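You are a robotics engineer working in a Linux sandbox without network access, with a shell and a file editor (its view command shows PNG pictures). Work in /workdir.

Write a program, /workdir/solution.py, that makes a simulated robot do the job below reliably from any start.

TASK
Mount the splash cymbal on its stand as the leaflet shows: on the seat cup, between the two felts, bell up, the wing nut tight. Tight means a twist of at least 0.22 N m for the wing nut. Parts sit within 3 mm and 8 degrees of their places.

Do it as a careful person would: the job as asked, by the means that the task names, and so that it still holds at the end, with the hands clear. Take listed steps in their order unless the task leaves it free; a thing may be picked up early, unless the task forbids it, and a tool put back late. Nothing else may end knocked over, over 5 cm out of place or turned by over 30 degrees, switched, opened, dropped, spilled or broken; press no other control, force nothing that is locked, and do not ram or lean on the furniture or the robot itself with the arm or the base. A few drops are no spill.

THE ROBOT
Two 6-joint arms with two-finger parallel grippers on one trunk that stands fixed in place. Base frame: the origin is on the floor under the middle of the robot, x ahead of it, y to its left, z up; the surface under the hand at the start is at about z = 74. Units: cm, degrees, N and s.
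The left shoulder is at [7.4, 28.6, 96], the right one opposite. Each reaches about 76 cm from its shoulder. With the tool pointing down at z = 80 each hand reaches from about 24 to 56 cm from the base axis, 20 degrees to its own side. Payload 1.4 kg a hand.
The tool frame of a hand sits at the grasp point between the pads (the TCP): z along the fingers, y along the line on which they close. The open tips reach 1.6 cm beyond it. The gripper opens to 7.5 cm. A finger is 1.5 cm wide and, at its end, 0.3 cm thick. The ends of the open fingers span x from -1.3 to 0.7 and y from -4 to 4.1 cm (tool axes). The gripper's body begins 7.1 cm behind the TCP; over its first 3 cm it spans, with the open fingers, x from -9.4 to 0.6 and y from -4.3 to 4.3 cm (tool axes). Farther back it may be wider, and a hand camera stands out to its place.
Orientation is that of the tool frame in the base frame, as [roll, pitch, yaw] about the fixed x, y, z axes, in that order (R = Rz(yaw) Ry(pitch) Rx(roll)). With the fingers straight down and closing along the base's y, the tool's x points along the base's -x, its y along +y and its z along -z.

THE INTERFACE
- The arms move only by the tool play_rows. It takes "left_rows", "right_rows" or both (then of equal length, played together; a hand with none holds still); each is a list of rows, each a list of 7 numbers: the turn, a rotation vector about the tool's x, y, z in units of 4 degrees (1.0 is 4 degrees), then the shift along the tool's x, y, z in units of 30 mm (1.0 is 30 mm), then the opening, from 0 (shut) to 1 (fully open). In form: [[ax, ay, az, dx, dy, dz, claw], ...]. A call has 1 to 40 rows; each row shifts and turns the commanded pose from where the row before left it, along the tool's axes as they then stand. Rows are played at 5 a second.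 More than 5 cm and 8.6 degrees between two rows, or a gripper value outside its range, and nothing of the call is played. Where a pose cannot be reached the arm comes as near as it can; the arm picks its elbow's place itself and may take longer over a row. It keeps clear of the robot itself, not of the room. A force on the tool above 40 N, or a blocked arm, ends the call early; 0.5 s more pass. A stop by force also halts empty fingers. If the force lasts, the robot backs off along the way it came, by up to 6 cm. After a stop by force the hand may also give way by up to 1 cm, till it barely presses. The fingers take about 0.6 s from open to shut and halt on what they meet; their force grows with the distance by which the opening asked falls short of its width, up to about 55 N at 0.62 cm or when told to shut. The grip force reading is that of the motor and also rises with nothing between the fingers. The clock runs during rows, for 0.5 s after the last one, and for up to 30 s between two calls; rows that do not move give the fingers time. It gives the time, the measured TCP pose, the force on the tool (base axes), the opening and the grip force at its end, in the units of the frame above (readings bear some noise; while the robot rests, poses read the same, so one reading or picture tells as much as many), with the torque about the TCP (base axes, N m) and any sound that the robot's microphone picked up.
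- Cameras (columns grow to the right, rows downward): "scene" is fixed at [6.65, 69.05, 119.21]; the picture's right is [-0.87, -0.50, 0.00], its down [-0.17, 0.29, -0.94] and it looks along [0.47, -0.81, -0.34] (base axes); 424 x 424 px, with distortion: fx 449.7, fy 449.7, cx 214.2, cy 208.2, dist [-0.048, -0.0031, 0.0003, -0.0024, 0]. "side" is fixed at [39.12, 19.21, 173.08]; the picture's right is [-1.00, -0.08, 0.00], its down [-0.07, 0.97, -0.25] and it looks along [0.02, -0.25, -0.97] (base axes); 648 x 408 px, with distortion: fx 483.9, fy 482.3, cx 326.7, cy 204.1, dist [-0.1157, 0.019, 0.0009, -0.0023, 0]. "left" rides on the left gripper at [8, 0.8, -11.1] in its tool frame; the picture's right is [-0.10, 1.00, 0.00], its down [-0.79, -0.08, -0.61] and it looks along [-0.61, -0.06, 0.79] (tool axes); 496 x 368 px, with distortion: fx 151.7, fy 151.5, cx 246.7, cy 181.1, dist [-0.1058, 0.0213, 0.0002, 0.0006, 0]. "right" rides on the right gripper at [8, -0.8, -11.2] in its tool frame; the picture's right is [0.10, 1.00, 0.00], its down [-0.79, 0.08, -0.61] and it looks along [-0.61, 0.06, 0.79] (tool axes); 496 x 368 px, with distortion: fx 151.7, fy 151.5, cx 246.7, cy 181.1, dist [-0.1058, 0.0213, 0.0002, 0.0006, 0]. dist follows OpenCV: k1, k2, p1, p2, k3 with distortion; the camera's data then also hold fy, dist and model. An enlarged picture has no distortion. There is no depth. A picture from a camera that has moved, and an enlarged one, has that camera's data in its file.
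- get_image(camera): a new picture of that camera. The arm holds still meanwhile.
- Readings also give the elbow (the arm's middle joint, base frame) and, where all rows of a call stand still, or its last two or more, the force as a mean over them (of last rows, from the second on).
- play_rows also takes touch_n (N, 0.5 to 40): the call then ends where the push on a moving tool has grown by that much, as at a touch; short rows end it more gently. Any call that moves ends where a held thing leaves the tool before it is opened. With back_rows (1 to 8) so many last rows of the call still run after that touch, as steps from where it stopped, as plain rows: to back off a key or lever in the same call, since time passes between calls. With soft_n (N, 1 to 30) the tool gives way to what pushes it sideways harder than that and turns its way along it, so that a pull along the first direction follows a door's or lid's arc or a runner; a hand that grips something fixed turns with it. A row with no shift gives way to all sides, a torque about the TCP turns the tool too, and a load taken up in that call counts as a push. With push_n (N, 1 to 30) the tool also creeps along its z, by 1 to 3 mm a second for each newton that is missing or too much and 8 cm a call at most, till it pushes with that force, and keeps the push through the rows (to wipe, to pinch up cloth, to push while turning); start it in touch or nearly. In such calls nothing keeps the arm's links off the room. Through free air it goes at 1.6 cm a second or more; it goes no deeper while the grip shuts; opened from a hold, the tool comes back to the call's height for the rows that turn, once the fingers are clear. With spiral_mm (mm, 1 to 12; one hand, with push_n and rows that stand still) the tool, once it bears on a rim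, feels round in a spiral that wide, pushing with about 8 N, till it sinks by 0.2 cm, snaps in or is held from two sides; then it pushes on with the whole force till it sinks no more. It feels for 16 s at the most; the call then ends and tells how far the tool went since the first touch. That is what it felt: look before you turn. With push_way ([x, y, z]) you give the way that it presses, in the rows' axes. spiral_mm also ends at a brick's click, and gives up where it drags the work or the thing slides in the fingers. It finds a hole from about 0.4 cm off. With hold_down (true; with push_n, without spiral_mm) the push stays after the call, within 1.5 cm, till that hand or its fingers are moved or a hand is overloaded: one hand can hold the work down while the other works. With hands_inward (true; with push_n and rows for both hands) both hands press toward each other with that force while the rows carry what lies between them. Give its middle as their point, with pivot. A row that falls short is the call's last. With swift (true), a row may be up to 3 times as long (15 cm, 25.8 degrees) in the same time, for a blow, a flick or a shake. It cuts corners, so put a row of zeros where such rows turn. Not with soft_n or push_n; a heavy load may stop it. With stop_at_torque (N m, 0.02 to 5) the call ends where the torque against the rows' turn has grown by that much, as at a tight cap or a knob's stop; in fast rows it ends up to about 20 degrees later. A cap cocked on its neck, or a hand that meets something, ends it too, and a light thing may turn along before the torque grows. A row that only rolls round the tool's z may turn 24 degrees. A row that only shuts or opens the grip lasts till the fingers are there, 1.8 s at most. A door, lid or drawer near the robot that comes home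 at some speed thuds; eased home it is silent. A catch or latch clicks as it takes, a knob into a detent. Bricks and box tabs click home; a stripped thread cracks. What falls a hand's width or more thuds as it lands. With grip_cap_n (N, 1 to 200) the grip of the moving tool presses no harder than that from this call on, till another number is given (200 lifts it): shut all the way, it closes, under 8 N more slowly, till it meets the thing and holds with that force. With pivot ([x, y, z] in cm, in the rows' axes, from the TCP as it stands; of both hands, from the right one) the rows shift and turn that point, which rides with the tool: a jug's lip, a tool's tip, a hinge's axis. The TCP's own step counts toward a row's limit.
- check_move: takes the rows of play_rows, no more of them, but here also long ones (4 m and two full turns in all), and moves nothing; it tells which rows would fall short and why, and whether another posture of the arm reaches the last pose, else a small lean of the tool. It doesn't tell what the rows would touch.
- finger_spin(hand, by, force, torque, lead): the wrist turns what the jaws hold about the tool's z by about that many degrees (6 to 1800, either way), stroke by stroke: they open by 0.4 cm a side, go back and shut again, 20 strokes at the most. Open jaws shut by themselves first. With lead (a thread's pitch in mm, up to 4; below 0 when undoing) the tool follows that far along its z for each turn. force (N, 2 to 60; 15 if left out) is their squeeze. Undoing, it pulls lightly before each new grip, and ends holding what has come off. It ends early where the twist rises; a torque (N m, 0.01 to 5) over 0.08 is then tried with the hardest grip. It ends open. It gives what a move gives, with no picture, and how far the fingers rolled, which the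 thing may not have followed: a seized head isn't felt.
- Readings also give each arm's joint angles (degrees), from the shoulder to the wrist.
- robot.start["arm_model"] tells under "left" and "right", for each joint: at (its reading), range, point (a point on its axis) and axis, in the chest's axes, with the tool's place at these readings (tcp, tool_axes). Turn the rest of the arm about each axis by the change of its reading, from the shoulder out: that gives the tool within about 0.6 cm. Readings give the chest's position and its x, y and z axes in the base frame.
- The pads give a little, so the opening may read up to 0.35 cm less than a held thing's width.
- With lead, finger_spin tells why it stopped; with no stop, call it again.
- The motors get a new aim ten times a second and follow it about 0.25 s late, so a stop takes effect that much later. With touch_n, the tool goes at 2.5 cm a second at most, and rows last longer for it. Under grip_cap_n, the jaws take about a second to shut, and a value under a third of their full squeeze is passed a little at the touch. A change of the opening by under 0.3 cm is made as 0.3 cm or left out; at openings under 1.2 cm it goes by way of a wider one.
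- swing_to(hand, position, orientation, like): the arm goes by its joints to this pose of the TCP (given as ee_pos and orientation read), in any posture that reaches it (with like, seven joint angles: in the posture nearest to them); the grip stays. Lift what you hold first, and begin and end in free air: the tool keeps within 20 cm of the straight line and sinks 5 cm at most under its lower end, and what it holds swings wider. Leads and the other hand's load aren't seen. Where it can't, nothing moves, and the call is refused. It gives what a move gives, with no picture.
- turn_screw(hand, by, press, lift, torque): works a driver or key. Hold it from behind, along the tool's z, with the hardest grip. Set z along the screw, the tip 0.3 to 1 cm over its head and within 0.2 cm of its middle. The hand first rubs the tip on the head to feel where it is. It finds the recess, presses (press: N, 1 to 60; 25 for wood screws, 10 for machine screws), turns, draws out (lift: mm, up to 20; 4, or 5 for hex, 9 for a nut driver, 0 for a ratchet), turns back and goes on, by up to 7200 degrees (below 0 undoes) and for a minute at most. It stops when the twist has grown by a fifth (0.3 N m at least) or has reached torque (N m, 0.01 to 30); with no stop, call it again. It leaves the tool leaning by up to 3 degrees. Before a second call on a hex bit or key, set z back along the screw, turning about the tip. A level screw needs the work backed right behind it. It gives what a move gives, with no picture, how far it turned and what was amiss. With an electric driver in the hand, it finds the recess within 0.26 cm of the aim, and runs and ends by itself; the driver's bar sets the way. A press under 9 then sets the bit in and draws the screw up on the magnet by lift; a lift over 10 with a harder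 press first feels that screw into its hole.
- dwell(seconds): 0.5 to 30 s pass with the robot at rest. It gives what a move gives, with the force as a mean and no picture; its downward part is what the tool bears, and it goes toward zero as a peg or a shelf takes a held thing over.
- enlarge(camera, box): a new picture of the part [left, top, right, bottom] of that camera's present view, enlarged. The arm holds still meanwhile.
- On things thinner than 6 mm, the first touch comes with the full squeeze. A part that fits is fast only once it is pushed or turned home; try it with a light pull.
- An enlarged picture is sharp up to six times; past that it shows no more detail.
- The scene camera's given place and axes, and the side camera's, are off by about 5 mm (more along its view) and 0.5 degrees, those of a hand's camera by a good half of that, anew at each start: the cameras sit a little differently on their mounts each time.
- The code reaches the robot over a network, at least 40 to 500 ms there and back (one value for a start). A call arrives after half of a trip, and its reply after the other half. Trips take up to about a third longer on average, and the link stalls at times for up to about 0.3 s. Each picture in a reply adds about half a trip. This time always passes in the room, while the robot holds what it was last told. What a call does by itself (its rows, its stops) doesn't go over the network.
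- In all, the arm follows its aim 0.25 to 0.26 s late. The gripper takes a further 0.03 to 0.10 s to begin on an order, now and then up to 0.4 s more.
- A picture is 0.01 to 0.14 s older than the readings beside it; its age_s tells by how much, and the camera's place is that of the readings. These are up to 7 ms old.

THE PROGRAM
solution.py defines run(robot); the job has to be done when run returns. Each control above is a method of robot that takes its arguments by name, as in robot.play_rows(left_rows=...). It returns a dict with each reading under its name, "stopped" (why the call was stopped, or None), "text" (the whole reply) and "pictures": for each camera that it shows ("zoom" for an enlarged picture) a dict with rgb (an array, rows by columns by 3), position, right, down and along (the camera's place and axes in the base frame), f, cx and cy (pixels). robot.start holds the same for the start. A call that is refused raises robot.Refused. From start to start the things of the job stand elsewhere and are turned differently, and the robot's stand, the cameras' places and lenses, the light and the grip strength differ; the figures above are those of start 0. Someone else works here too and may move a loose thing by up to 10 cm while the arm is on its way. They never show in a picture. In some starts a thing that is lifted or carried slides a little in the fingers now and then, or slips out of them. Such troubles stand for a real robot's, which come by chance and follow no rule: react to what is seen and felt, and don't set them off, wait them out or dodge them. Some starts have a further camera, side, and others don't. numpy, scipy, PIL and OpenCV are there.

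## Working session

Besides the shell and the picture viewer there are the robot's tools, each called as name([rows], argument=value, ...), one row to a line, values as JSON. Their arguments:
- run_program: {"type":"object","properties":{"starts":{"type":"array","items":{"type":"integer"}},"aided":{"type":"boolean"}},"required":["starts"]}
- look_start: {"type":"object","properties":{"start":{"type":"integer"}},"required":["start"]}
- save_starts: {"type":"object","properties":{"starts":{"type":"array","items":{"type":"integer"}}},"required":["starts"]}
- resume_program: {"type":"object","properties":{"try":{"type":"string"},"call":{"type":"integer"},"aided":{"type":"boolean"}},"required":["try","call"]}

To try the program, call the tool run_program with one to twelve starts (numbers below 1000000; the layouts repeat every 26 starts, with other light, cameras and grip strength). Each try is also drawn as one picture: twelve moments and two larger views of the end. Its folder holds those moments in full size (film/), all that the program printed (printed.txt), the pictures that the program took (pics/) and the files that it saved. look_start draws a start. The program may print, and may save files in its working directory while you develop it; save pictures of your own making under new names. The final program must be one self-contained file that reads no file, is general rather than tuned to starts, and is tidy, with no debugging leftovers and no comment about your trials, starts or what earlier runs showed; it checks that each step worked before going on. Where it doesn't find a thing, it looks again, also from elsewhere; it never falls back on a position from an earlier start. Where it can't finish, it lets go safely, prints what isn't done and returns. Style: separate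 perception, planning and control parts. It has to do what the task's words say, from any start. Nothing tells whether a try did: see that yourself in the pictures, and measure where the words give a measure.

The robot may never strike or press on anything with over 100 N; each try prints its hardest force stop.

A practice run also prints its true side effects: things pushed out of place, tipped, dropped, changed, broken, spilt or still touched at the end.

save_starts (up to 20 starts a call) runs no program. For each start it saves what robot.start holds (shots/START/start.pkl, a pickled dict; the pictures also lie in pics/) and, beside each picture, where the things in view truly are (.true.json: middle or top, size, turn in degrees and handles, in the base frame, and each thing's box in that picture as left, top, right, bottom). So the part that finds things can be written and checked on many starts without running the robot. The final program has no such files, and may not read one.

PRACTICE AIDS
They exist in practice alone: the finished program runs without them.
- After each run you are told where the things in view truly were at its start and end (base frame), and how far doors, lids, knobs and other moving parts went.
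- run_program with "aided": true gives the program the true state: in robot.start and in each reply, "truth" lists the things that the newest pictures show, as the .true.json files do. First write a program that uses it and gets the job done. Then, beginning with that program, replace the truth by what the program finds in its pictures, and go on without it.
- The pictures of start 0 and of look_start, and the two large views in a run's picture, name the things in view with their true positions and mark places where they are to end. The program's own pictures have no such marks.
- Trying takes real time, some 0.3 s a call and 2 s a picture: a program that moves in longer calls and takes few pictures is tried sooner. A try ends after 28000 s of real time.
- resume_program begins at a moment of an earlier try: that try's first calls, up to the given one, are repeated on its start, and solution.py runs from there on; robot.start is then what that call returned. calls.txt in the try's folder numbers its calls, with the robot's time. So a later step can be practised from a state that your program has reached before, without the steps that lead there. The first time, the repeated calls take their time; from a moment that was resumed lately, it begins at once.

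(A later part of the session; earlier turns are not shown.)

View /workdir/runs/055_start2/film.png

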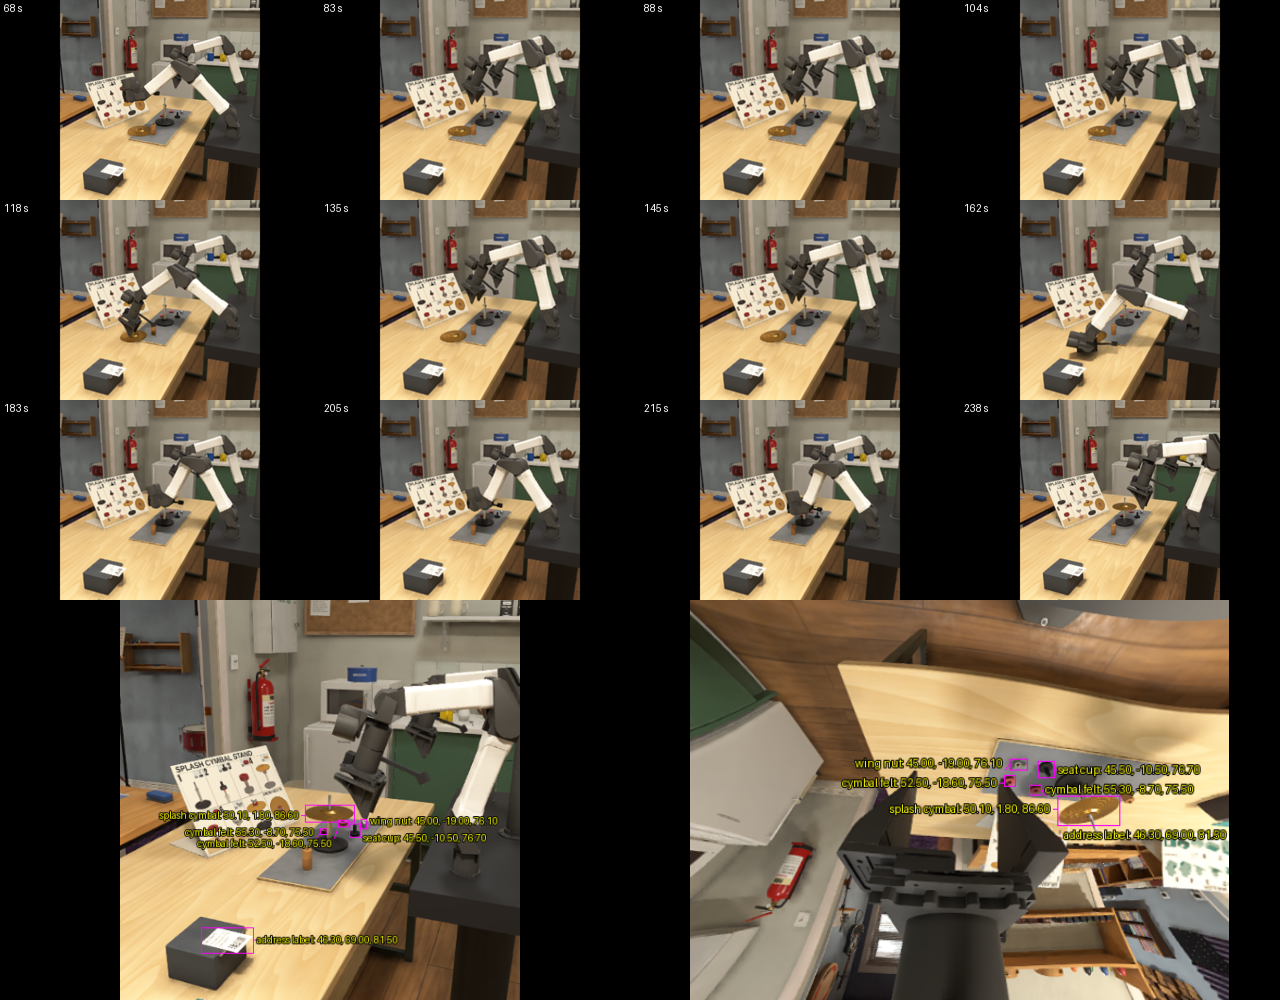

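```bash
cd /workdir; cut -c1-200 runs/055_start2/log.txt; for s in 0 1 3 4 5 6 7 8 9 10 11; do ls runs/053_start$s/state*dropped*; done
```

```text
saved 40 mount2
#48 gauge cymbal False 0.06 rod 0.86 hole [ 0.02  0.26 -4.7 ] t0.0 y-5 d [0. 0. 0.] | truth [58.9, 18.5, 75.6] y-54.0 t0 tint [0.13 0.12] [0.13 0.33] [0.18 0.13] [0.19 0.36]
#51 find cymbal r False 0.89 [0.24 0.4 ] [50.44  2.48 86.57] t0 y-5 | truth [58.9, 18.5, 75.6] y-54.0 t0
#54 find cymbal l True 0.93 [0.27 0.73] [59.38 18.69 75.56] t0 y4 | truth [58.9, 18.5, 75.6] y-54.0 t0
#71 gauge cymbal False 0.13 rod 0.86 hole [-0.02 -0.05 -4.7 ] t0.0 y4 d [0. 0. 0.] | truth [59.8, 26.0, 75.4] y-53.0 t4 tint [0.04 0.01] [0.22 0.33] [0.06 0.11] [0.19 0.34]
#73 find cymbal r False 0.41 [0.26 0.63] [50.42  2.1  86.57] t0 y4 | truth [59.8, 26.0, 75.4] y-53.0 t4
#76 find cymbal l True 0.99 [0.15 0.54] [60.12 26.3  75.54] t4 y1 | truth [59.8, 26.0, 75.4] y-53.0 t4
> dragged [60.12 26.3  75.54] | truth [59.8, 26.0, 75.4] y-53.0 t4
#80 look l board 0.98 stand 0.33 d [ 0.11 -0.26  0.11] [-0.13 -0.05  0.16]
#81 confirm cymbal l az-58 l70 True 0.95 [ 0.   -0.06 -0.13] t4 [array([0.34, 0.78], dtype=float32)]
#89 take True w 0.29 F [3.2, 1.9, 1.6] off [-0.06 -1.4  -0.69]
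#92 lifted 0.17 | truth [60.4, 25.6, 79.9] y-51.0 t28
> fetched left az-58 l69 scoop w 0.17 [60.38 25.98 79.93] t29 | truth [60.4, 25.6, 79.9] y-51.0 t28
#102 gauge cymbal True 0.97 rod 0.83 hole [-0.67  0.24  1.81] t15.0 y-11 d [0.17 0.07 0.19] | truth [49.3, 2.4, 93.0] y-65.0 t15 tint [0.29 0.59] [0.3  0.65] [0.32 0.51] [0.34 0.58]
#114 gauge cymbal True 0.97 rod 0.80 hole [-0.11 -0.08  0.32] t15.4 y-10 d [-0.08 -0.04  0.02] | truth [49.8, 2.1, 91.6] y-65.0 t15 tint [0.3  0.65] [0.29 0.63] [0.32 0.51] [0.35 0.57]
#124 gauge cymbal True 0.96 rod 0.77 hole [ 0.   -0.15 -2.18] t15.2 y-9 d [-0.01 -0.03  0.03] | truth [50.0, 2.1, 89.1] y-65.0 t15 tint [0.3  0.67] [0.29 0.63] [0.34 0.49] [0.34 0.56]
#124 lower True az-71 l82 F [-0.5, 0.5, -0.9] w 0.17
#133 gauge cymbal True 0.91 rod 0.77 hole [ 0.13 -0.17 -4.7 ] t0.2 y-9 d [ 0.02 -0.22 -0.  ] | truth [50.1, 1.8, 86.6] y-63.0 t0 tint [0.29 0.67] [0.3  0.56] [0.32 0.54] [0.27 0.4 ]
saved 133 withdraw
> ['the seat cup is not mounted', 'the felt is not mounted', 'the felt is not mounted', 'the wing nut is not mounted', 'the wing nut is not tight']
#135 end
runs/053_start0/state_35_dropped.pkl
runs/053_start1/state_39_dropped.pkl
runs/053_start3/state_34_dropped.pkl
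runs/053_start4/state_35_dropped.pkl
runs/053_start5/state_35_dropped.pkl
runs/053_start6/state_35_dropped.pkl
runs/053_start7/state_32_dropped.pkl
runs/053_start8/state_35_dropped.pkl
runs/053_start9/state_33_dropped.pkl
runs/053_start10/state_36_dropped.pkl
runs/053_start11/state_33_dropped.pkl
```

```bash
cd /workdir && ls && wc -l src/*.py && ls runs | tail -20 && cat dev/build.py
```

```text
dev
pics
runs
shots
solution.py
src
start0
  106 src/a_geometry.py
  269 src/b_shapes.py
  172 src/c_fitting.py
  337 src/d_scene.py
  388 src/e_planning.py
  251 src/f_arm.py
  361 src/g_job.py
 1884 total
052_start110
052_start111
052_start112
052_start113
052_start114
052_start116
053_start0
053_start1
053_start10
053_start11
053_start2
053_start3
053_start4
053_start5
053_start6
053_start7
053_start8
053_start9
054_start2
055_start2
import sys,glob
src=''.join(open(f).read() for f in sorted(glob.glob('/workdir/src/*.py')))
open('/workdir/dev/core2.py','w').write(src)
for extra in sys.argv[1:]: src+='\n'+open(f'/workdir/dev/{extra}.py').read()
open('/workdir/solution.py','w').write(src.rstrip()+'\n')
compile(src,'solution.py','exec')
```

```bash
cd /workdir && cat src/a_geometry.py src/b_shapes.py
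```

```text
"""Mount a splash cymbal on its stand: seat cup, felt, cymbal, felt, wing nut.

Perception fits the outlines of known shapes to the hand cameras' pictures, planning picks
hand poses and routes that are reachable and clear, control moves the soft arms and does the
steps. Lengths are in cm. Azimuths, leans and tilts are in degrees, rotation vectors and
joint angles in radians.
"""
from itertools import product
from typing import NamedTuple

import cv2
import numpy as np
from scipy.ndimage import binary_erosion, gaussian_filter, gaussian_filter1d, maximum_filter, maximum_filter1d
from scipy.spatial import ConvexHull, KDTree
from scipy.spatial.transform import Rotation


# ======================================================================================
# Geometry
# ======================================================================================

UP = np.array([0.0, 0.0, 1.0])


def length(v):
    return np.linalg.norm(v, axis=-1)


def unit(v):
    return v / (length(v)[..., None] + 1e-12)


def turn(vector):
    return Rotation.from_rotvec(vector).as_matrix()


def turn_of(matrix):
    return Rotation.from_matrix(matrix).as_rotvec()


def turn_between(a, b):
    """The shortest rotation that takes the unit vector a to b."""
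    axis = np.cross(a, b)
    return turn(unit(axis) * np.arctan2(length(axis), a @ b))


def yawed(degrees):
    return turn(UP * np.radians(degrees))


def bearing(v):
    return np.degrees(np.arctan2(v[1], v[0]))


def wrapped(degrees, period=360):
    return (degrees + period / 2) % period - period / 2


def leaning(azimuth, lean, roll=0.0):
    """Tool axes with the fingers leaning from straight down toward an azimuth."""
    return Rotation.from_euler("ZYZ", [azimuth, 180 - lean, roll], degrees=True).as_matrix()


def spread(shift, degrees):
    """Standard deviations of a pose: three shifts and three turns."""
    return np.r_[np.broadcast_to(shift, 3), np.radians(np.broadcast_to(degrees, 3))] + 1e-6


def circle(radius, height, count):
    angles = np.linspace(0, 2 * np.pi, count, endpoint=False)
    return np.c_[radius * np.cos(angles), radius * np.sin(angles), np.full(count, height)]


class Pose:
    """A position p and axes R."""

    def __init__(self, p=(0, 0, 0), R=np.eye(3)):
        self.p, self.R = np.array(p, float), np.array(R, float)

    def __matmul__(self, other):
        return Pose(self.out(other.p), self.R @ other.R)

    def inv(self):
        return Pose(-self.p @ self.R, self.R.T)

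    def out(self, x):
        return np.asarray(x) @ self.R.T + self.p

    def into(self, x):
        return (np.asarray(x) - self.p) @ self.R

    def shifted(self, d):
        return Pose(self.p + d, self.R)

    def moved(self, d):
        return Pose(self.p + d[:3], turn(d[3:]) @ self.R)

    def turned(self, R, centre):
        return Pose(centre + R @ (self.p - centre), R @ self.R)

    def minus(self, other):
        return np.r_[self.p - other.p, turn_of(self.R @ other.R.T)]

    def tilt(self):
        return np.degrees(np.arccos(np.clip(self.R[2, 2], -1, 1)))


# ======================================================================================
# Shapes
# ======================================================================================
# A contour is a list of pieces (points, tangents, outward directions, look). The look names
# the colour step across the outline; "edge" stands for any step.

class Lathe:
    """A solid of revolution; its profile runs (radius, height) with the solid on its left."""

    def __init__(self, profile, looks, creases=()):
        self.profile, self.looks, self.creases = np.array(profile, float), looks, creases
        step = np.diff(self.profile, axis=0)
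        self.normals = unit(np.c_[step[:, 1], -step[:, 0]])
        rings = [ring for a, b in zip(self.profile, self.profile[1:])
                 for ring in np.linspace(a, b, int(length(b - a) / 1.5) + 1, endpoint=False)]
        self.points = np.vstack([circle(r, h, int(5 * r) + 4) for r, h in rings])

    def contour(self, eye, spacing):
        return [*self.rims(eye, spacing), *self.flanks(eye, spacing)]

    def rims(self, eye, spacing):
        for i, (r, h) in enumerate(self.profile[1:-1], 1):
            (a, b), (c, d) = self.normals[i - 1:i + 1]
            if self.looks[i] is None or a * d - b * c <= 0:
                continue
            radial = circle(1, 0, int(np.clip(2 * np.pi * r / spacing, 12, 160)))
            x, tangent = r * radial + h * UP, np.cross(UP, radial)
            below, above = a * radial + b * UP, c * radial + d * UP
            sees_below, sees_above = ((n * (eye - x)).sum(1) > 0 for n in (below, above))
            rim, crease = sees_below != sees_above, sees_below & sees_above & (i in self.creases)
            yield x[rim], tangent[rim], (below + above)[rim], self.looks[i]
            yield x[crease], tangent[crease], (below - above)[crease], "edge"

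    def flanks(self, eye, spacing):
        for (r0, h0), (r1, h1), (a, b), look in zip(self.profile, self.profile[1:], self.normals, self.looks):
            if a < 0.3 or look is None:
                continue
            cos = (r0 - b / a * (eye[2] - h0)) / max(length(eye[:2]), 1e-6)
            for side in (1, -1) if abs(cos) < 1 else ():
                radial = yawed(bearing(eye) + side * np.degrees(np.arccos(cos)))[:, 0]
                yield straight(r0 * radial + h0 * UP, r1 * radial + h1 * UP, a * radial + b * UP, look, spacing)

    def hides(self, eye, x):
        d = x - eye
        far = 1 - 0.12 / length(d)
        rise = np.where(abs(d[:, 2]) < 1e-9, 1e-9, d[:, 2])
        hit = np.zeros(len(x), bool)
        for (r0, h0), (r1, h1) in zip(self.profile, self.profile[1:]):
            if h0 == h1:
                t = (h0 - eye[2]) / rise
                r = length(eye[:2] + t[:, None] * d[:, :2])
                hit |= (t > 0) & (t < far) & (r > min(r0, r1)) & (r < max(r0, r1))
                continue
            slope = (r1 - r0) / (h1 - h0)
            r_eye = r0 + slope * (eye[2] - h0)
            a = (d[:, :2] ** 2).sum(1) - (slope * rise) ** 2
            b = d[:, :2] @ eye[:2] - r_eye * slope * rise
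            disc = b * b - a * (eye[:2] @ eye[:2] - r_eye ** 2)
            cuts = disc > 1e-3 * a * a / (d * d).sum(1)
            for sign in (1, -1):
                t = (-b + sign * np.sqrt(np.maximum(disc, 0))) / (a + 1e-12)
                z = eye[2] + t * rise
                hit |= cuts & (t > 0) & (t < far) & (z > min(h0, h1)) & (z < max(h0, h1))
        return hit


class Hull:
    """A convex body."""

    def __init__(self, points):
        self.points = np.array(points, float)
        planes = np.unique(ConvexHull(self.points).equations.round(6), axis=0)
        self.normals, self.offsets = planes[:, :3], -planes[:, 3]

    def hides(self, eye, x):
        rate = (x - eye) @ self.normals.T
        t = (self.offsets - 0.01 - self.normals @ eye) / np.where(abs(rate) < 1e-9, 1e-9, rate)
        return np.where(rate < 0, t, 0).max(1) < np.where(rate >= 0, t, 1).min(1)

    def distance(self, x):
        return (x @ self.normals.T - self.offsets).max(-1)


class Plate(Hull):
    """A convex outline in the x-z plane, drawn out along y."""

    def __init__(self, outline, half):
        super().__init__([(x, y, z) for y in (-half, half) for x, z in outline])
        on_face = abs(self.points @ self.normals.T - self.offsets) < 1e-4
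        self.edges = [(self.points[a], self.points[b], np.flatnonzero(on_face[a] & on_face[b]))
                      for a in range(len(on_face)) for b in range(a) if (on_face[a] & on_face[b]).sum() == 2]

    def contour(self, eye, spacing):
        facing = self.normals @ eye > self.offsets
        return [straight(a, b, self.normals[f] + self.normals[g] * (1 if facing[f] != facing[g] else -1),
                         "edge", spacing) for a, b, (f, g) in self.edges if facing[f] or facing[g]]


class Wire:
    """A bare outline; side tells on which side of it, as it is seen, the body lies."""

    def __init__(self, points, side, look, spacing=0.0):
        self.points, self.side, self.look, self.spacing = np.array(points, float), side, look, spacing

    def contour(self, eye, spacing):
        return [straight(a, b, self.side * unit(np.cross(b - a, eye - a)), self.look, max(spacing, self.spacing))
                for a, b in zip(self.points, self.points[1:])]

    def hides(self, eye, x):
        return np.zeros(len(x), bool)


def straight(a, b, outward, look, spacing):
    count = int(length(b - a) / spacing)
    s = (np.arange(count)[:, None] + 0.5) / max(count, 1)
    return a + s * (b - a), 0 * s + unit(b - a), 0 * s + outward, look


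def block(xs, ys, zs):
    return list(product(xs, ys, zs))


class Thing:
    """Solids at a pose; a soft thing is scaled along its own axes."""

    def __init__(self, solids, pose=Pose()):
        self.solids, self.pose, self.scale = solids, pose, np.ones(3)

    def local(self, x):
        return self.pose.into(x) / self.scale

    def points(self):
        return self.pose.out(np.vstack([solid.points for solid in self.solids]))

    def hides(self, eye, x):
        eye, x = self.local(eye), self.local(x)
        return np.any([solid.hides(eye, x) for solid in self.solids], axis=0)


class Grip(NamedTuple):
    """A way of holding a part."""
    hold: float  # height of the point on the part's axis at which it is aimed
    opening: float
    squeeze: float
    widths: tuple  # least and most opening when it holds
    pad: tuple = (0, 0, 1)  # the point aimed at, in the tool frame
    depth: float = 0.0  # how far below the rod's top it brings the hole; none if it does not serve for mounting
    dip: float = 0.0  # tilt with which the part goes on the rod, to spare the wrist


class Kind(NamedTuple):
    """What a part looks like and how it is handled; heights count from its lower face."""
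    name: str
    solids: list
    look: str
    radius: float
    height: float
    tint: tuple = (0.1, 0.12)  # how much redder than green, and greener than blue it is
    rests: tuple = ((0, 0),)  # tilt and roll of each way in which it can lie
    steady: float = 0.0  # the tilt from which it safely falls upright
    grip: Grip = None  # for taking it where it stands
    by_faces: Grip = None  # for taking it where it has fallen over
    hole: float = 0.0  # height at which the rod enters
    leans: tuple = (32, 39, 25, 45, 18, 50)  # the first is the best
    roll: float = 0.0  # of the left hand


class Part(Thing):
    def __init__(self, kind, seat=None):
        super().__init__(kind.solids)
        self.kind, self.seat, self.grip = kind, seat, kind.grip
        self.known = self.handled = self.mounted = False
        self.origin = None  # where it was last found lying

    @property
    def middle(self):
        return self.pose.out(UP * self.kind.height / 2)

    @property
    def hole(self):
        return self.pose.out(UP * self.kind.hole)

    @property
    def hold(self):
        return self.pose.out(UP * self.grip.hold)

    def outward(self, x):
        """The direction from the part's axis to a point."""
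        return self.pose.R @ unit(self.pose.into(x) * [1, 1, 0])

    def gripped(self, hand):
        """The pose that the part takes when the fingers shut on it."""
        pose, closing, axis = self.pose, hand.R[:, 1], self.pose.R[:, 2]
        flat = turn_between(axis, closing * np.sign(closing @ axis))
        if self.kind is CYMBAL:
            slope = turn(flat @ np.cross(self.outward(hand.p), axis) * np.radians(CYMBAL_SLOPE))
            pose = pose.turned(slope @ flat, pose.p + CYMBAL.radius * self.outward(hand.p))
        elif self.grip is self.kind.by_faces:
            pose = pose.turned(flat, self.hold)
        elif self.grip in (CUP.grip, FELT.grip):
            across = unit(np.cross(closing, axis))
            pose = pose.turned(np.c_[across, closing, np.cross(across, closing)] @ pose.R.T, self.hold)
        return pose.shifted(closing * (closing @ (hand.p - pose.out(UP * self.grip.hold))))


BOARD_Z, BOARD_THICKNESS, BOARD_HALF = 74.9, 0.9, np.array([10.64, 27.62])
COLLAR_TOP, ROD_TOP, PEG_HEIGHT = 12.2, 16.9, 4.8
CYMBAL_SLOPE, BELL_WIDTH = 8.0, 5.8
LEAFLET_GAP = 16.0  # the leaflet leans back from this far behind the board's middle
HUB_RADIUS = 0.945
WING = [(0.9, 0.3), (2, 0.78), (2.27, 1.93), (1.62, 2.37), (0.8, 1.38)]
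FOOT_TOP = [(1, 1.8, 5.94), (2.7, 1.6, 1.145)]  # radii, heights
CYMBAL_TOP = [(2, 2.7, 7.6), (1.33, 0.72, 0.15)]

BOARD = [Wire([(*(BOARD_HALF * s), 0) for s in ((1, -1), (1, 1), (-1, 1), (-1, -1), (1, -1))], 1, "grey", 0.3)]
PEG = [Lathe([(0, 0), (1.5, 0), (1.5, 6), (0.45, 6), (0.45, 6.8), (0, 6.8)], [None] * 6)]
STAND = Kind(
    "stand",
    [Lathe([(0, 0.1), (5.97, 0.15), (5.94, 1.145), (1.8, 1.6), (1, 2.7), (0.795, 2.7), (0.795, 11.32),
            (1.137, 11.32), (1.137, COLLAR_TOP), (0.4, COLLAR_TOP), (0.4, 16.8), (0.3, ROD_TOP), (0, ROD_TOP)],
           [None, "dark", "dark", None, None] + ["edge"] * 7, creases=(8,))],
    "dark", radius=6.0, height=1.6)
CUP = Kind(
    "seat cup",
    [Lathe([(0.45, 0), (1.888, 0.02), (1.888, 0.89), (0.595, 0.89), (0.595, 3.585), (0.45, 3.585), (0.45, 0)],
           ["dark"] * 5 + [None])],
    "dark", radius=1.9, height=3.585, rests=((0, 0), (90, 0), (115.6, 0)), steady=45,
    grip=Grip(2.5, 4.4, 30, (0.8, 1.5), depth=4.5), by_faces=Grip(0.45, 2.6, 30, (0.5, 1.2), (0, 0, 2.5)))
FELT = Kind(
    "felt",
    [Lathe([(0.72, 0), (1.785, 0), (1.785, 1.19), (0.72, 1.19), (0.72, 0)], ["red"] * 3 + ["edge"], creases=(2, 3))],
    "red", radius=1.785, height=1.19, tint=(0.6, 0.08), rests=((0, 0), (90, 0)), steady=45,
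    grip=Grip(0.9, 6.0, 4, (2.3, 3.7), depth=1.6), by_faces=Grip(0.6, 2.8, 4, (0.5, 1.4), (0, 0, 2)))
CYMBAL = Kind(
    "cymbal",
    [Lathe([(0.68, 1.2), (1.95, 1.2), (2.65, 0.62), (7.57, 0), (7.6, 0.15), (2.7, 0.72), (2, 1.33), (0.68, 1.33),
            (0.68, 1.2)], [None] * 3 + ["brass"] * 2 + [None, None, "edge"])],
    "brass", radius=7.6, height=1.33, tint=(0.33, 0.68), rests=((0, 0), (180, 0)), hole=1.2, leans=(85,), roll=-90,
    grip=Grip(1.24, 4.4, 200, (0.06, 0.6), (6.28, 0, 0), depth=2.6, dip=5),
    by_faces=Grip(1.24, 4.4, 200, (0.06, 1.4), (0, 0, 7.6), depth=2.0, dip=15))
NUT = Kind(
    "wing nut",
    [Lathe([(0.43, 0), (HUB_RADIUS, 0), (HUB_RADIUS, 1.37), (0.43, 1.37), (0.43, 0)], ["edge"] * 4, creases=(2, 3)),
     Plate(WING, 0.2), Plate([(-x, z) for x, z in WING], 0.2)],
    "edge", radius=2.27, height=2.37, rests=((0, 0), (90, 18), (90, -18), (125, 0)), steady=30,
    grip=Grip(1.55, 6.5, 25, (4.15, 4.8), depth=0.3), by_faces=Grip(0.68, 2.8, 25, (1.0, 2.1), (0, 0, 1.65)))
ANYHOW = Grip(0.65, 6.2, 10, (0.3, 5), (0, 0, 1.6))  # for taking a small part out of an awkward place
STACK = [(CUP, COLLAR_TOP), (FELT, 13.09), (CYMBAL, 13.09), (FELT, 14.45), (NUT, 15.9)]  # heights on the stand

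FINGER_OUTLINE = np.array([(-3.48, 0, -2.2), (-0.6, 0, 1.53), (0.54, 0, 1.55), (0.6, 0.27, 1.6), (0.6, 0.76, -1.15),
                           (0.6, 1.36, -2.6)])
FINGER_SECTIONS = [(1.65, -0.65, 0.33), (-6, -8.6, 2.4), (-7.1, -9.6, 2.4)]  # z, back, thickness
HAND_BODY = [Hull(block((-9.4, 0.7), (-5, 5), (-10.5, -7.1))), Hull(block((-7.6, -1.2), (-3.2, 3.2), (-24, -10)))]
HAND_CAMERA = Hull(block((0, 9.3), (-3, 3), (-15, -10.2)) + block([10.8], (-3, 3), (-15, -12)))
LINK_RADIUS = 4.5
HAND_BALLS = [(-4.4, 0, -10), (7.5, 0, -13), (-2, 0, -3)]  # the hand as balls of that radius
TRUNK = Hull(block((-15, 14.5), (-45, 45), (0, 100)))  # with the shoulders


def finger_wires(width):
    return [Wire((FINGER_OUTLINE + [0, width / 2, 0]) * [1, side, 1], -side, "dark") for side in (1, -1)]


def hand_solids(width):
    fingers = [[point for z, back, thickness in FINGER_SECTIONS
                for point in block((back, 0.68), side * (width / 2 + np.array([-0.03, thickness])), [z])]
               for side in (1, -1)]
    return HAND_BODY + [Hull(finger) for finger in fingers]
```

```bash
cd /workdir && cat src/c_fitting.py src/d_scene.py
```

```text
# ======================================================================================
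# Perception: fitting outlines to pictures
# ======================================================================================

RANDOM = np.random.default_rng(0)
LOOKS = {  # how the log colour steps on the way out of a body
    "grey": np.array([0.5, 0.5, -1]),
    "brass": np.array([-0.5, -0.5, 1]),
    "dark": np.ones(3) / 3,
    "red": np.array([-1.0, 1, 0]),
}


def log_colour(rgb):
    return np.log(rgb + np.float32(14))


def camera_pose(picture):
    axes = np.array([picture["right"], picture["down"], picture["along"]], float).T
    return Pose(picture["position"], turn(turn_of(axes)))


class View:
    """A picture from a camera that is mounted on a thing."""

    def __init__(self, picture, carrier, mount):
        self.rgb = np.asarray(picture["rgb"], np.float32)
        self.carrier, self.mount = carrier, mount
        self.f = np.array([picture["f"], picture.get("fy", picture["f"])])
        self.centre = np.array([picture["cx"], picture["cy"]])
        self.dist = np.array(picture.get("dist", np.zeros(5)), float)
        self.size = np.array(self.rgb.shape[1::-1])

    @property
    def pose(self):
        return self.carrier.pose @ self.mount

    def project(self, x):
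        q = self.pose.into(x)
        u, v = (q[..., i] / np.maximum(q[..., 2], 1e-3) for i in (0, 1))
        k1, k2, p1, p2, k3 = self.dist
        r2 = np.minimum(u * u + v * v, 25)
        gain = 1 + r2 * (k1 + r2 * (k2 + r2 * k3))
        bent = [u * gain + 2 * p1 * u * v + p2 * (r2 + 2 * u * u), v * gain + p1 * (r2 + 2 * v * v) + 2 * p2 * u * v]
        return np.stack(bent, -1) * self.f + self.centre

    def shows(self, x, cover):
        """Which of the points are in the picture and not behind one of the covering things."""
        uv = self.project(x)
        seen = ((uv > 2) & (uv < self.size - 3)).all(-1)
        for thing in cover:
            seen[seen] = ~thing.hides(self.pose.p, x[seen])
        return seen

    def sample(self, uv):
        uv = uv.astype(np.float32)
        return cv2.remap(self.rgb, uv[..., 0], uv[..., 1], cv2.INTER_LINEAR, borderMode=cv2.BORDER_REPLICATE)


class Trace:
    """The visible contour of one thing in one view, with the picture's edges across it."""

    def __init__(self, view, thing, cover=()):
        self.view, self.thing = view, thing
        eye = view.pose.p
        spacing = 3.5 * max(length(thing.pose.p - eye), 8) / view.f[0]
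        pieces = [piece for solid in thing.solids for piece in solid.contour(thing.local(eye), spacing)]
        x, tangent, outward = (np.vstack([piece[i] for piece in pieces]) for i in range(3))
        x, tangent, outward = thing.pose.out(x * thing.scale), tangent @ thing.pose.R.T, outward @ thing.pose.R.T
        keep = view.shows(x + 0.02 * unit(outward), [thing, *cover])
        self.x, self.uv = x[keep], view.project(x[keep])
        self.looks = np.concatenate([np.full(len(piece[0]), piece[3]) for piece in pieces])[keep]
        slope = np.stack([(view.project(self.x + 1e-3 * e) - self.uv) / 1e-3 for e in np.eye(3)], -1)
        self.along = unit(np.einsum("nij,nj->ni", slope, tangent[keep]))
        self.across = self.along[:, ::-1] * [1, -1]
        self.across[np.einsum("ni,nij,nj->n", self.across, slope, outward[keep]) < 0] *= -1
        self.slope = np.einsum("ni,nij->nj", self.across, slope)
        self.good = np.zeros(len(self.x), bool)

    def jacobian(self, body):
        """Pixels across the contour for each shift and turn of a body."""
        sign = (body is self.thing) - (body is self.view.carrier)
        return sign * np.c_[self.slope, np.cross(self.x - body.pose.p, self.slope)]

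    def colours(self, offsets):
        """Colours at offsets across the contour, smoothed along it."""
        uv = self.uv[:, None] + offsets[..., None] * self.across[:, None]
        span = np.clip(self.view.f[0] / 220, 1.2, 3.6)
        return np.mean([self.view.sample(uv + k * self.along[:, None]) for k in np.linspace(-span, span, 5)], axis=0)

    def tint(self):
        """How much redder than green, and greener than blue, the thing is just inside its contour."""
        return -np.diff(np.median(log_colour(self.colours(np.array([-3.0])))[:, 0], axis=0))

    def response(self, reach):
        """Edge strength at the offsets -reach..reach, in half pixels."""
        c = log_colour(self.colours(np.arange(-2 * reach - 3, 2 * reach + 4) / 2))
        step = (c[:, 6:] + c[:, 5:-1] + c[:, 4:-2] - c[:, 2:-4] - c[:, 1:-5] - c[:, :-6]) / 3
        strength = np.sqrt((step ** 2).mean(2))
        for look, weights in LOOKS.items():
            strength[self.looks == look] = np.maximum(step[self.looks == look] @ weights, 0)
        return strength

    def edges(self, reach):
        """The offset of the likeliest edge at each point, and how far it can be trusted."""
        strength = self.response(reach + 2)
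        offsets = np.arange(strength.shape[1]) / 2 - reach - 2
        strength *= (strength >= maximum_filter1d(strength, 5, axis=1)) & (abs(offsets) <= reach)
        best = (np.sqrt(strength) * np.exp(-(offsets / reach) ** 2)).argmax(1)
        offset, peak = offsets[best], strength[np.arange(len(best)), best]
        for _ in range(2):
            light = self.colours(offset[:, None] + np.linspace(-2, 2, 9)) ** 2.2
            jump = light[:, -1] - light[:, 0]
            share = np.einsum("nsc,nc->n", light - light[:, :1], jump) / ((jump ** 2).sum(1) + 1e-6)
            offset = offset + np.clip(2 - (share - 0.5) / 2, -0.6, 0.6)
        return offset, np.clip((peak - 0.02) / 0.12, 0, 1)


def search(body, sigma, traces, count=600):
    """Move a body to where its contours lie best on edges, within about 2.5 sigma; gives a score."""
    traces = [trace for trace in traces if len(trace.x)]
    if not traces:
        return 0.0
    J = np.vstack([trace.jacobian(body) for trace in traces]) * sigma
    reach = int(np.clip(2.5 * np.percentile(length(J), 90), 4, 70))
    strength = np.vstack([trace.response(reach) for trace in traces])
    strength = strength / (strength + 0.15)
    strength = np.pad(strength - 0.7 * gaussian_filter1d(strength, 16, axis=1), ((0, 0), (1, 1)))
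    pool, scale = np.zeros((1, 6)), 1.1
    for width in np.geomspace(max(reach / 7, 1), 0.7, 7):
        soft = gaussian_filter1d(maximum_filter1d(strength, int(2 * width) * 2 + 1, axis=1), width, axis=1)
        soft[:, [0, -1]] = 0
        first = len(pool) == 1
        scatter = np.linalg.inv(np.eye(6) / scale ** 2 + (0 if first else J.T @ J / len(J) / (2 * width) ** 2))
        parents = pool[RANDOM.integers(len(pool), size=3 * count if first else count)]
        pool = np.vstack([pool, parents + RANDOM.normal(size=parents.shape) @ np.linalg.cholesky(scatter).T])
        columns = np.clip(np.rint(2 * (pool @ J.T + reach)).astype(int) + 1, 0, soft.shape[1] - 1)
        score = soft[np.arange(len(J)), columns].mean(1) - 0.003 * (pool ** 2).sum(1)
        pool, scale = pool[np.argsort(-score)[:30]], scale * 0.7
    body.pose = body.pose.moved(pool[0] * sigma)
    return score.max()


def refine(priors, make_traces, reaches=(5, 3, 2)):
    """Robust least squares over the poses of several bodies, given as {body: (pose, sigma)}."""
    stiffness = np.concatenate([sigma for _, sigma in priors.values()]) ** -2.0
    for reach in reaches:
        traces = [trace for trace in make_traces() if len(trace.x)]
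        if not traces:
            return [], np.diag(1 / stiffness)
        J = np.vstack([np.hstack([trace.jacobian(body) for body in priors]) for trace in traces])
        offset, trust = (np.concatenate(column) for column in zip(*[trace.edges(reach) for trace in traces]))
        strain = np.concatenate([body.pose.minus(pose) for body, (pose, _) in priors.items()])
        step = np.zeros(len(strain))
        for width in np.geomspace(reach, max(reach / 3, 0.8), 6):
            weight = trust / (1 + ((offset - J @ step) / width) ** 2) ** 2
            information = J.T @ (weight[:, None] * J) + np.diag(stiffness)
            step = np.linalg.solve(information, J.T @ (weight * offset) - stiffness * strain)
        for body, change in zip(priors, step.reshape(-1, 6)):
            body.pose = body.pose.moved(change)
    good = (abs(offset - J @ step) < 1.2) & (trust > 0.25)
    for trace, share in zip(traces, np.split(good, np.cumsum([len(trace.x) for trace in traces]))):
        trace.good = share
    return traces, np.linalg.inv(information)


def agreement(traces, thing=None):
    """The share of an outline that lies on edges; a short outline counts for less."""
    good = [trace.good for trace in traces if thing in (None, trace.thing)]
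    return sum(g.sum() for g in good) / max(sum(len(g) for g in good), 40)


# ======================================================================================
# Perception: the scene
# ======================================================================================

GLIMPSED, SEEN, SURE = 0.35, 0.5, 0.65  # levels of agreement between an outline and the picture


def wide_view(arm):
    return View(arm.robot.get_image(camera=arm.side)["pictures"][arm.side], arm.hand, arm.mount)


def enlarged_view(arm, wide, middle, half_width):
    half = wide.size * np.clip(half_width / wide.size[0], 1 / 12, 1 / 2)
    middle = np.clip(middle, half, wide.size - half)
    box = [float(v) for v in (*(middle - half), *(middle + half))]
    return View(arm.robot.enlarge(camera=arm.side, box=box)["pictures"]["zoom"], arm.hand, arm.mount)


def close_view(arm, wide, point, radius):
    """An enlarged picture of a ball round a point."""
    rim = wide.project(point + circle(radius, 0, 4) @ wide.pose.R.T)
    middle = wide.project(point)
    return enlarged_view(arm, wide, middle, (abs(rim - middle).max(0) * wide.size[0] / wide.size).max())


def calibrate_camera(arm, wide):
    """Find where the hand's camera truly sits, from the outline of the open fingers."""
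    view = enlarged_view(arm, wide, wide.project(arm.pose.out([-1, 0, 0])), wide.size[0] / 8)
    camera, fingers = Thing([], arm.mount), Thing(finger_wires(arm.OPENING))
    view.carrier, view.mount = camera, Pose()
    sigma = spread(0.25, 0.3)
    search(camera, sigma, [Trace(view, fingers)])
    traces, _ = refine({camera: (arm.mount, sigma)}, lambda: [Trace(view, fingers)], (6, 3, 2))
    if agreement(traces) >= SEEN:
        arm.mount = wide.mount = camera.pose
        arm.calibrated = True


def plan_view(view, xs, ys, z, cover):
    """A picture laid out on a level plane: the cells' places, their colours, which are seen."""
    cells = np.stack(np.meshgrid(xs, ys, [z], indexing="ij"), -1)[:, :, 0]
    return cells, view.sample(view.project(cells)), view.shows(cells, cover)


def blobs(image, size):
    """High where an image has a round bright patch, low along lines."""
    a, b, c = (-gaussian_filter(image, size, order) * size ** 2 for order in ((2, 0), (1, 1), (0, 2)))
    return (a + c) / 2 - np.hypot((a - c) / 2, b)


def board_in(view):
    """Roughly where a view puts the grey board."""
    cells, colours, seen = plan_view(view, np.arange(15, 80), np.arange(-60, 61), BOARD_Z, [view.carrier])
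    grey = -log_colour(colours) @ LOOKS["grey"]
    grey = np.clip(grey - np.median(grey[seen]) - 0.15, -0.15, 0.15) * seen
    offsets = np.stack(np.mgrid[-32:33, -32:33], -1)
    fits = []
    for yaw in range(-90, 90, 4):
        beyond = (abs(offsets @ yawed(yaw)[:2, :2]) - BOARD_HALF).max(-1)
        template = (beyond < 4) * np.where(beyond < 0, 1.0, -1.0)
        score = cv2.filter2D(grey, -1, template, borderType=cv2.BORDER_CONSTANT)
        fits.append((score.max(), yaw, score.argmax()))
    _, yaw, cell = max(fits)
    return Pose(cells.reshape(-1, 3)[cell], yawed(yaw))


def turned_round(kind, tilt, roll):
    """Axes with a tilt and a roll, at azimuths all round."""
    R = Rotation.from_euler("XZ", [tilt, roll], degrees=True).as_matrix()
    count = 9 if kind is NUT and tilt % 180 == 0 else int(17.5 * np.sin(np.radians(tilt))) + 1
    return [yawed(yaw) @ R for yaw in np.linspace(0, 360 if tilt % 180 else 180, count, endpoint=False)]


def resting_axes(kind):
    return [turned_round(kind, tilt, roll) for tilt, roll in kind.rests]


def leaning_axes(kind):
    tilts, rolls = range(20, 100 if kind is FELT else 180, 20), range(0, 180, 30 if kind is NUT else 180)
    return [[R for tilt, roll in product(tilts, rolls) for R in turned_round(kind, tilt, roll)]]


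def along_sight(eye, x, z):
    """Where the lines of sight through some points meet a level."""
    return eye + (x - eye) * (z - eye[2]) / (x[..., 2:] - eye[2])


class Scene:
    """What is known of the things; the board is the reference for every other pose."""

    def __init__(self, arms):
        self.arms = arms
        self.board, self.stand = Thing(BOARD), Part(STAND)
        self.parts = [Part(kind, seat) for kind, seat in STACK]
        self.cymbal, self.peg = self.parts[2], Thing(PEG)

    def bodies(self):
        return [part for part in (self.stand, *self.parts) if part.known]

    def obstacles(self, apart):
        """Points on all things but one."""
        return np.vstack([thing.points() for thing in (self.peg, *self.bodies()) if thing is not apart])

    def cover(self, thing):
        return [other for other in self.bodies() + [arm.hand for arm in self.arms] if other is not thing]

    def other(self, arm):
        return self.arms[arm is self.arms[0]]

    def landmarks(self):
        return [self.board, self.stand] if self.stand.known else [self.board]

    def on_rod(self, height):
        return self.stand.pose.p + height * UP

    def beyond_board(self, x):
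        return (abs(self.board.pose.into(x)[..., :2]) - BOARD_HALF).max(-1)

    def ground(self, x):
        """The height of what lies below some points: table, board, the stand's foot or the mounted cymbal."""
        level = BOARD_Z - BOARD_THICKNESS * (self.beyond_board(x) > 0.4)
        for part, (radii, heights), there in ((self.stand, FOOT_TOP, self.stand.known),
                                              (self.cymbal, CYMBAL_TOP, self.cymbal.mounted)):
            r, z = length((x - part.pose.p)[..., :2]), part.pose.p[2]
            level = np.where(there & (r < radii[-1]) & (x[..., 2] > z), z + np.interp(r, radii, heights), level)
        return level

    def under_cymbal(self, part):
        offset = part.middle - self.cymbal.pose.p
        return self.cymbal.mounted and offset[2] < 0 and length(offset[:2]) < CYMBAL.radius + 5

    def traces(self, views, things):
        return [Trace(view, thing, self.cover(thing)) for view in views for thing in things]

    def find_board(self, views):
        """Place the board, and both hands against it, from a wide view of each hand."""
        priors = {arm.hand: (arm.pose, arm.bias.sigma()) for arm in self.arms}
        apparent = [board_in(view) for view in views]
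        self.board.pose = apparent[0]
        for view, pose in zip(views, apparent):
            view.carrier.pose = self.board.pose @ pose.inv() @ view.carrier.pose
            for sigma in spread(1.5, 2.0), spread(0.7, 1.0), spread(0.3, 0.4):
                search(view.carrier, sigma, self.traces([view], [self.board]))
        priors[self.board] = (self.board.pose, spread([8, 8, 0], [0, 0, 20]))
        traces, _ = refine(priors, lambda: self.traces(views, [self.board]), (5, 5, 3, 3, 2))
        found = all(agreement([t for t in traces if t.view is view]) >= SEEN for view in views)
        for arm in self.arms:
            seen, arm.hand.pose = arm.pose, priors[arm.hand][0]
            if found:
                arm.observe(seen, np.diag(spread(0.1, 0.15) ** 2))
        return found

    def look(self, arm):
        """A wide picture, with the hand's pose corrected by the board and the stand."""
        wide = wide_view(arm)
        guess, stand, doubt = arm.pose, self.stand.pose, np.hypot(arm.bias.sigma(), spread(0.1, 0.15))
        for sigma in doubt, 2.5 * doubt:
            search(arm.hand, sigma, self.traces([wide], self.landmarks()))
            priors = {arm.hand: (guess, 2 * sigma), self.stand: (stand, spread([0.08, 0.08, 0], 0))}
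            traces, covariance = refine(priors, lambda: self.traces([wide], self.landmarks()))
            seen, arm.hand.pose = arm.pose, guess
            if agreement(traces, self.board) >= SEEN:
                break
            self.stand.pose = stand
        else:
            return wide
        arm.observe(seen, covariance[:6, :6])
        in_sight = sum(len(trace.x) for trace in traces if trace.thing is self.stand) > 40
        if in_sight and agreement(traces, self.stand) < SEEN / 2:
            self.stand.known = False
        self.restack()
        return wide

    def restack(self):
        for part in self.parts:
            if part.mounted:
                part.pose = Pose(self.on_rod(part.pose.p[2] - BOARD_Z), part.pose.R)

    def locate(self, part, views, sigma):
        """Refine a part's pose; gives the share of its outline that the pictures bear out."""
        guess = part.pose
        search(part, sigma, self.traces(views, [part]))
        search(part, sigma / 3, self.traces(views, [part]), 200)
        traces, _ = refine({part: (guess, 2 * sigma)}, lambda: self.traces(views, [part]))
        return agreement(traces)

    def best_of(self, part, views, groups, sigma):
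        """Put a part at the best of some guesses, the first group being the likeliest; gives its agreement."""
        fine = []
        for poses in groups:
            rough = []
            for part.pose in poses:
                rough.append((search(part, sigma, self.traces(views, [part]), 100 + 600 // len(poses)), part.pose))
            handicap = 0.05 if fine else 0
            for _, part.pose in sorted(rough, key=lambda fit: -fit[0])[:min(2 + len(poses) // 25, 8)]:
                fine.append((self.locate(part, views, sigma / 2) - handicap, part.pose))
        score, part.pose = max(fine, key=lambda fit: fit[0])
        return score

    def spots(self, part, view, floor):
        """Places over a floor where something of the part's colour and size stands out, each with a score."""
        kind, eye, cell = part.kind, view.pose.p, part.kind.radius / 7
        x, y, _ = self.board.pose.p
        xs, ys = np.arange(max(x - 26, 19), x + LEAFLET_GAP, cell), np.arange(y - 44, y + 44, cell)
        cells, colours, seen = plan_view(view, xs, ys, floor + (5.5 if kind is CYMBAL else 1.7), self.cover(part))
        behind, tones = along_sight(eye, cells, floor), log_colour(colours)
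        seen &= view.shows(behind, [other for other in self.parts if other.known and not other.mounted])
        seen &= self.ground(cells) > floor - 1
        beyond = self.beyond_board(behind)
        on_board = beyond < 0
        if not seen.any():
            return []
        if kind.look in LOOKS:
            board, table = (np.median(tones[seen & region if (seen & region).any() else seen], axis=0)
                            for region in (on_board, ~on_board))
            cue = (np.where(on_board[..., None], board, table) - tones) @ LOOKS[kind.look]
        else:
            cue = 2 * length(tones - gaussian_filter(tones, (2, 2, 0)))
            seen &= (beyond < -0.3) | (beyond > 1.5)
        score = blobs(np.maximum(cue, 0) * binary_erosion(seen, iterations=3), 4.5) * np.where(on_board, 1, 0.7)
        peaks = (score == maximum_filter(score, 13)) & (score > 0.025)
        return list(zip(score[peaks], cells[peaks]))

    def likely_spots(self, part, view):
        floors = [BOARD_Z] + [self.cymbal.pose.p[2]] * int(self.cymbal.mounted)
        ranked = sorted((spot for floor in floors for spot in self.spots(part, view, floor)), key=lambda spot: -spot[0])
        spots = [spot for _, spot in ranked[:4]]
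        if part.origin is not None and view.shows(part.origin[None], self.cover(part))[0]:
            spots.insert(1, along_sight(view.pose.p, part.origin, part.origin[2] + 0.7))
        return spots

    def lying_at(self, part, R, eye, spot, raised=0.0):
        """The pose with given axes in which a part is seen at a spot and touches the ground."""
        if part.kind is STAND:
            return Pose(along_sight(eye, spot, BOARD_Z + 0.8) - 0.8 * UP)
        places = along_sight(eye, spot, spot[2] + np.arange(2.5, -6, -0.07)[:, None]) - R[:, 2] * min(
            part.kind.height / 2, 1.0)
        points = places[:, None] + Thing(part.solids, Pose(R=R)).points()
        return Pose(places[((points[..., 2] - self.ground(points)).min(1) < raised + 0.04).argmax()], R)

    def credit(self, part, view):
        """How far a fit is believed: less where other things hide much of it, not at all if its colour is wrong."""
        trace = Trace(view, part, self.cover(part))
        if not len(trace.x) or length(trace.tint() - part.kind.tint) > 0.38:
            return 0.0
        return min(len(trace.x) / len(Trace(view, part).x) / 0.7, 1)

    def find(self, part, arm, wide):
        """Look for a part in a wide view and check the likely spots in enlarged ones.

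        The poses in which it rests on level ground are tried first, then those in which it may lean on something.
        """
        kind, eye = part.kind, wide.pose.p
        slack = 0.2 + 0.15 * kind.radius
        part.known, part.mounted, best = False, False, (0, part.pose)
        spots, views = self.likely_spots(part, wide), {}
        rounds = [(resting_axes(kind), 0, spread([slack, slack, 0.03], [1, 1, 7]), SEEN)]
        if kind is CYMBAL:
            rounds.insert(0, ([[np.eye(3)]], PEG_HEIGHT, *rounds[0][2:]))
        if kind is not STAND and self.stand.known:
            rounds.append((leaning_axes(kind), 0, spread(slack, 8), SURE))
        for (groups, raised, sigma, enough), (i, spot) in product(rounds, enumerate(spots)):
            if i not in views:
                views[i] = close_view(arm, wide, spot, 1.5 * kind.radius + 1.5)
            poses = [[self.lying_at(part, R, eye, spot, raised) for R in group] for group in groups]
            lead = self.best_of(part, [views[i]], poses, sigma) * self.credit(part, views[i]) - enough
            if lead > best[0]:
                best = lead, part.pose
            if lead > 0.15:
                break
        part.known, part.pose = best[0] > 0, best[1]
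        if part.known:
            self.note(part)
        return part.known

    def note(self, part):
        """Draw what follows from where a part was found."""
        part.origin = part.middle
        if part.kind is CYMBAL and not part.handled and part.pose.p[2] > BOARD_Z + PEG_HEIGHT - 1:
            self.peg.pose = Pose([*part.pose.p[:2], BOARD_Z])
        if part.kind is STAND:
            part.pose = Pose([*part.pose.p[:2], BOARD_Z])
            self.restack()

    def find_on_rod(self, part, arms):
        """Look for a part that was let go on the rod, and note whether it lies on its seat."""
        R = yawed(bearing(part.pose.R[:, 0]))
        if part.kind is NUT:
            place = self.on_rod(np.clip(part.pose.p[2] - BOARD_Z, part.seat, ROD_TOP))
            groups = [[Pose(place, yawed(yaw) @ R) for yaw in yaws] for yaws in ([0], range(20, 180, 20))]
        else:
            heights = np.arange(part.seat, ROD_TOP - part.kind.hole, 0.4)
            groups = [[Pose(self.on_rod(height), R) for height in some] for some in (heights[:1], heights[1:])]
        part.pose, part.mounted = groups[0][0], False
        part.known = self.gauge(part, arms, groups) >= SEEN
        miss = part.pose.p - self.on_rod(ROD_TOP if part.kind is NUT else part.seat)
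        leeway = 2 if part.kind is NUT else 1  # a nut on its thread must never be lifted
        part.mounted = part.known and max(length(miss[:2]) / 0.6, miss[2] / 0.3, part.pose.tilt() / 8) < leeway

    def confirm(self, part, arm, wide):
        """Check from close by that a part is still where it was, and refine its pose."""
        view = close_view(arm, wide, part.middle, part.kind.radius + 2)
        level = part.pose.tilt() < 4 and abs(part.pose.p[2] - BOARD_Z) < 0.3
        sigma = spread([0.3, 0.3, 0.03], [1, 1, 5]) if level else spread(0.3, [2, 2, 5])
        part.known = self.locate(part, [view], sigma) >= SEEN
        return part.known

    def gauge(self, part, arms, groups=None):
        """Measure a part against the rod with the cameras of some hands; gives its agreement."""
        wides = [self.look(arm) for arm in arms]
        top = self.on_rod(ROD_TOP - 1)
        balls = [(part.middle, 9), (top, 2.5)] if part.kind is CYMBAL else [((part.middle + top) / 2, 3.4)]
        closes = [close_view(arm, wide, *ball) for arm, wide in zip(arms, wides) for ball in balls]
        priors = {arm.hand: (arm.pose, spread(0.15, 0.25)) for arm in arms}
        priors[self.stand] = (self.stand.pose, spread([0.05, 0.05, 0], 0))
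        groups = groups or [[part.pose]]
        for arm in arms:
            own = [view for view in closes if view.carrier is arm.hand]
            search(arm.hand, spread(0.06, 0.05), self.traces(own, [self.stand]))
        fits = []
        for sigma in spread(0.12, 2), spread(0.35, 6), spread(0.6, 12):
            fits.append((self.best_of(part, closes, groups, sigma) - 0.05 * len(fits), part.pose))
            if fits[-1][0] >= SEEN:
                break
        _, part.pose = max(fits, key=lambda fit: fit[0])
        priors[part] = (part.pose, spread(0.2, 3))
        traces, covariance = refine(
            priors, lambda: self.traces(wides, self.landmarks()) + self.traces(closes, [self.stand, part]))
        if agreement(traces, part) < GLIMPSED:
            part.pose = groups[0][0]
        gap = self.stand.pose.p - part.pose.p
        for i, arm in enumerate(arms):
            arm.observe(arm.pose, covariance[6 * i:6 * i + 6, 6 * i:6 * i + 6])
        self.stand.pose = Pose([*(part.pose.p + gap)[:2], BOARD_Z])
        self.restack()
        return agreement(traces, part)
```

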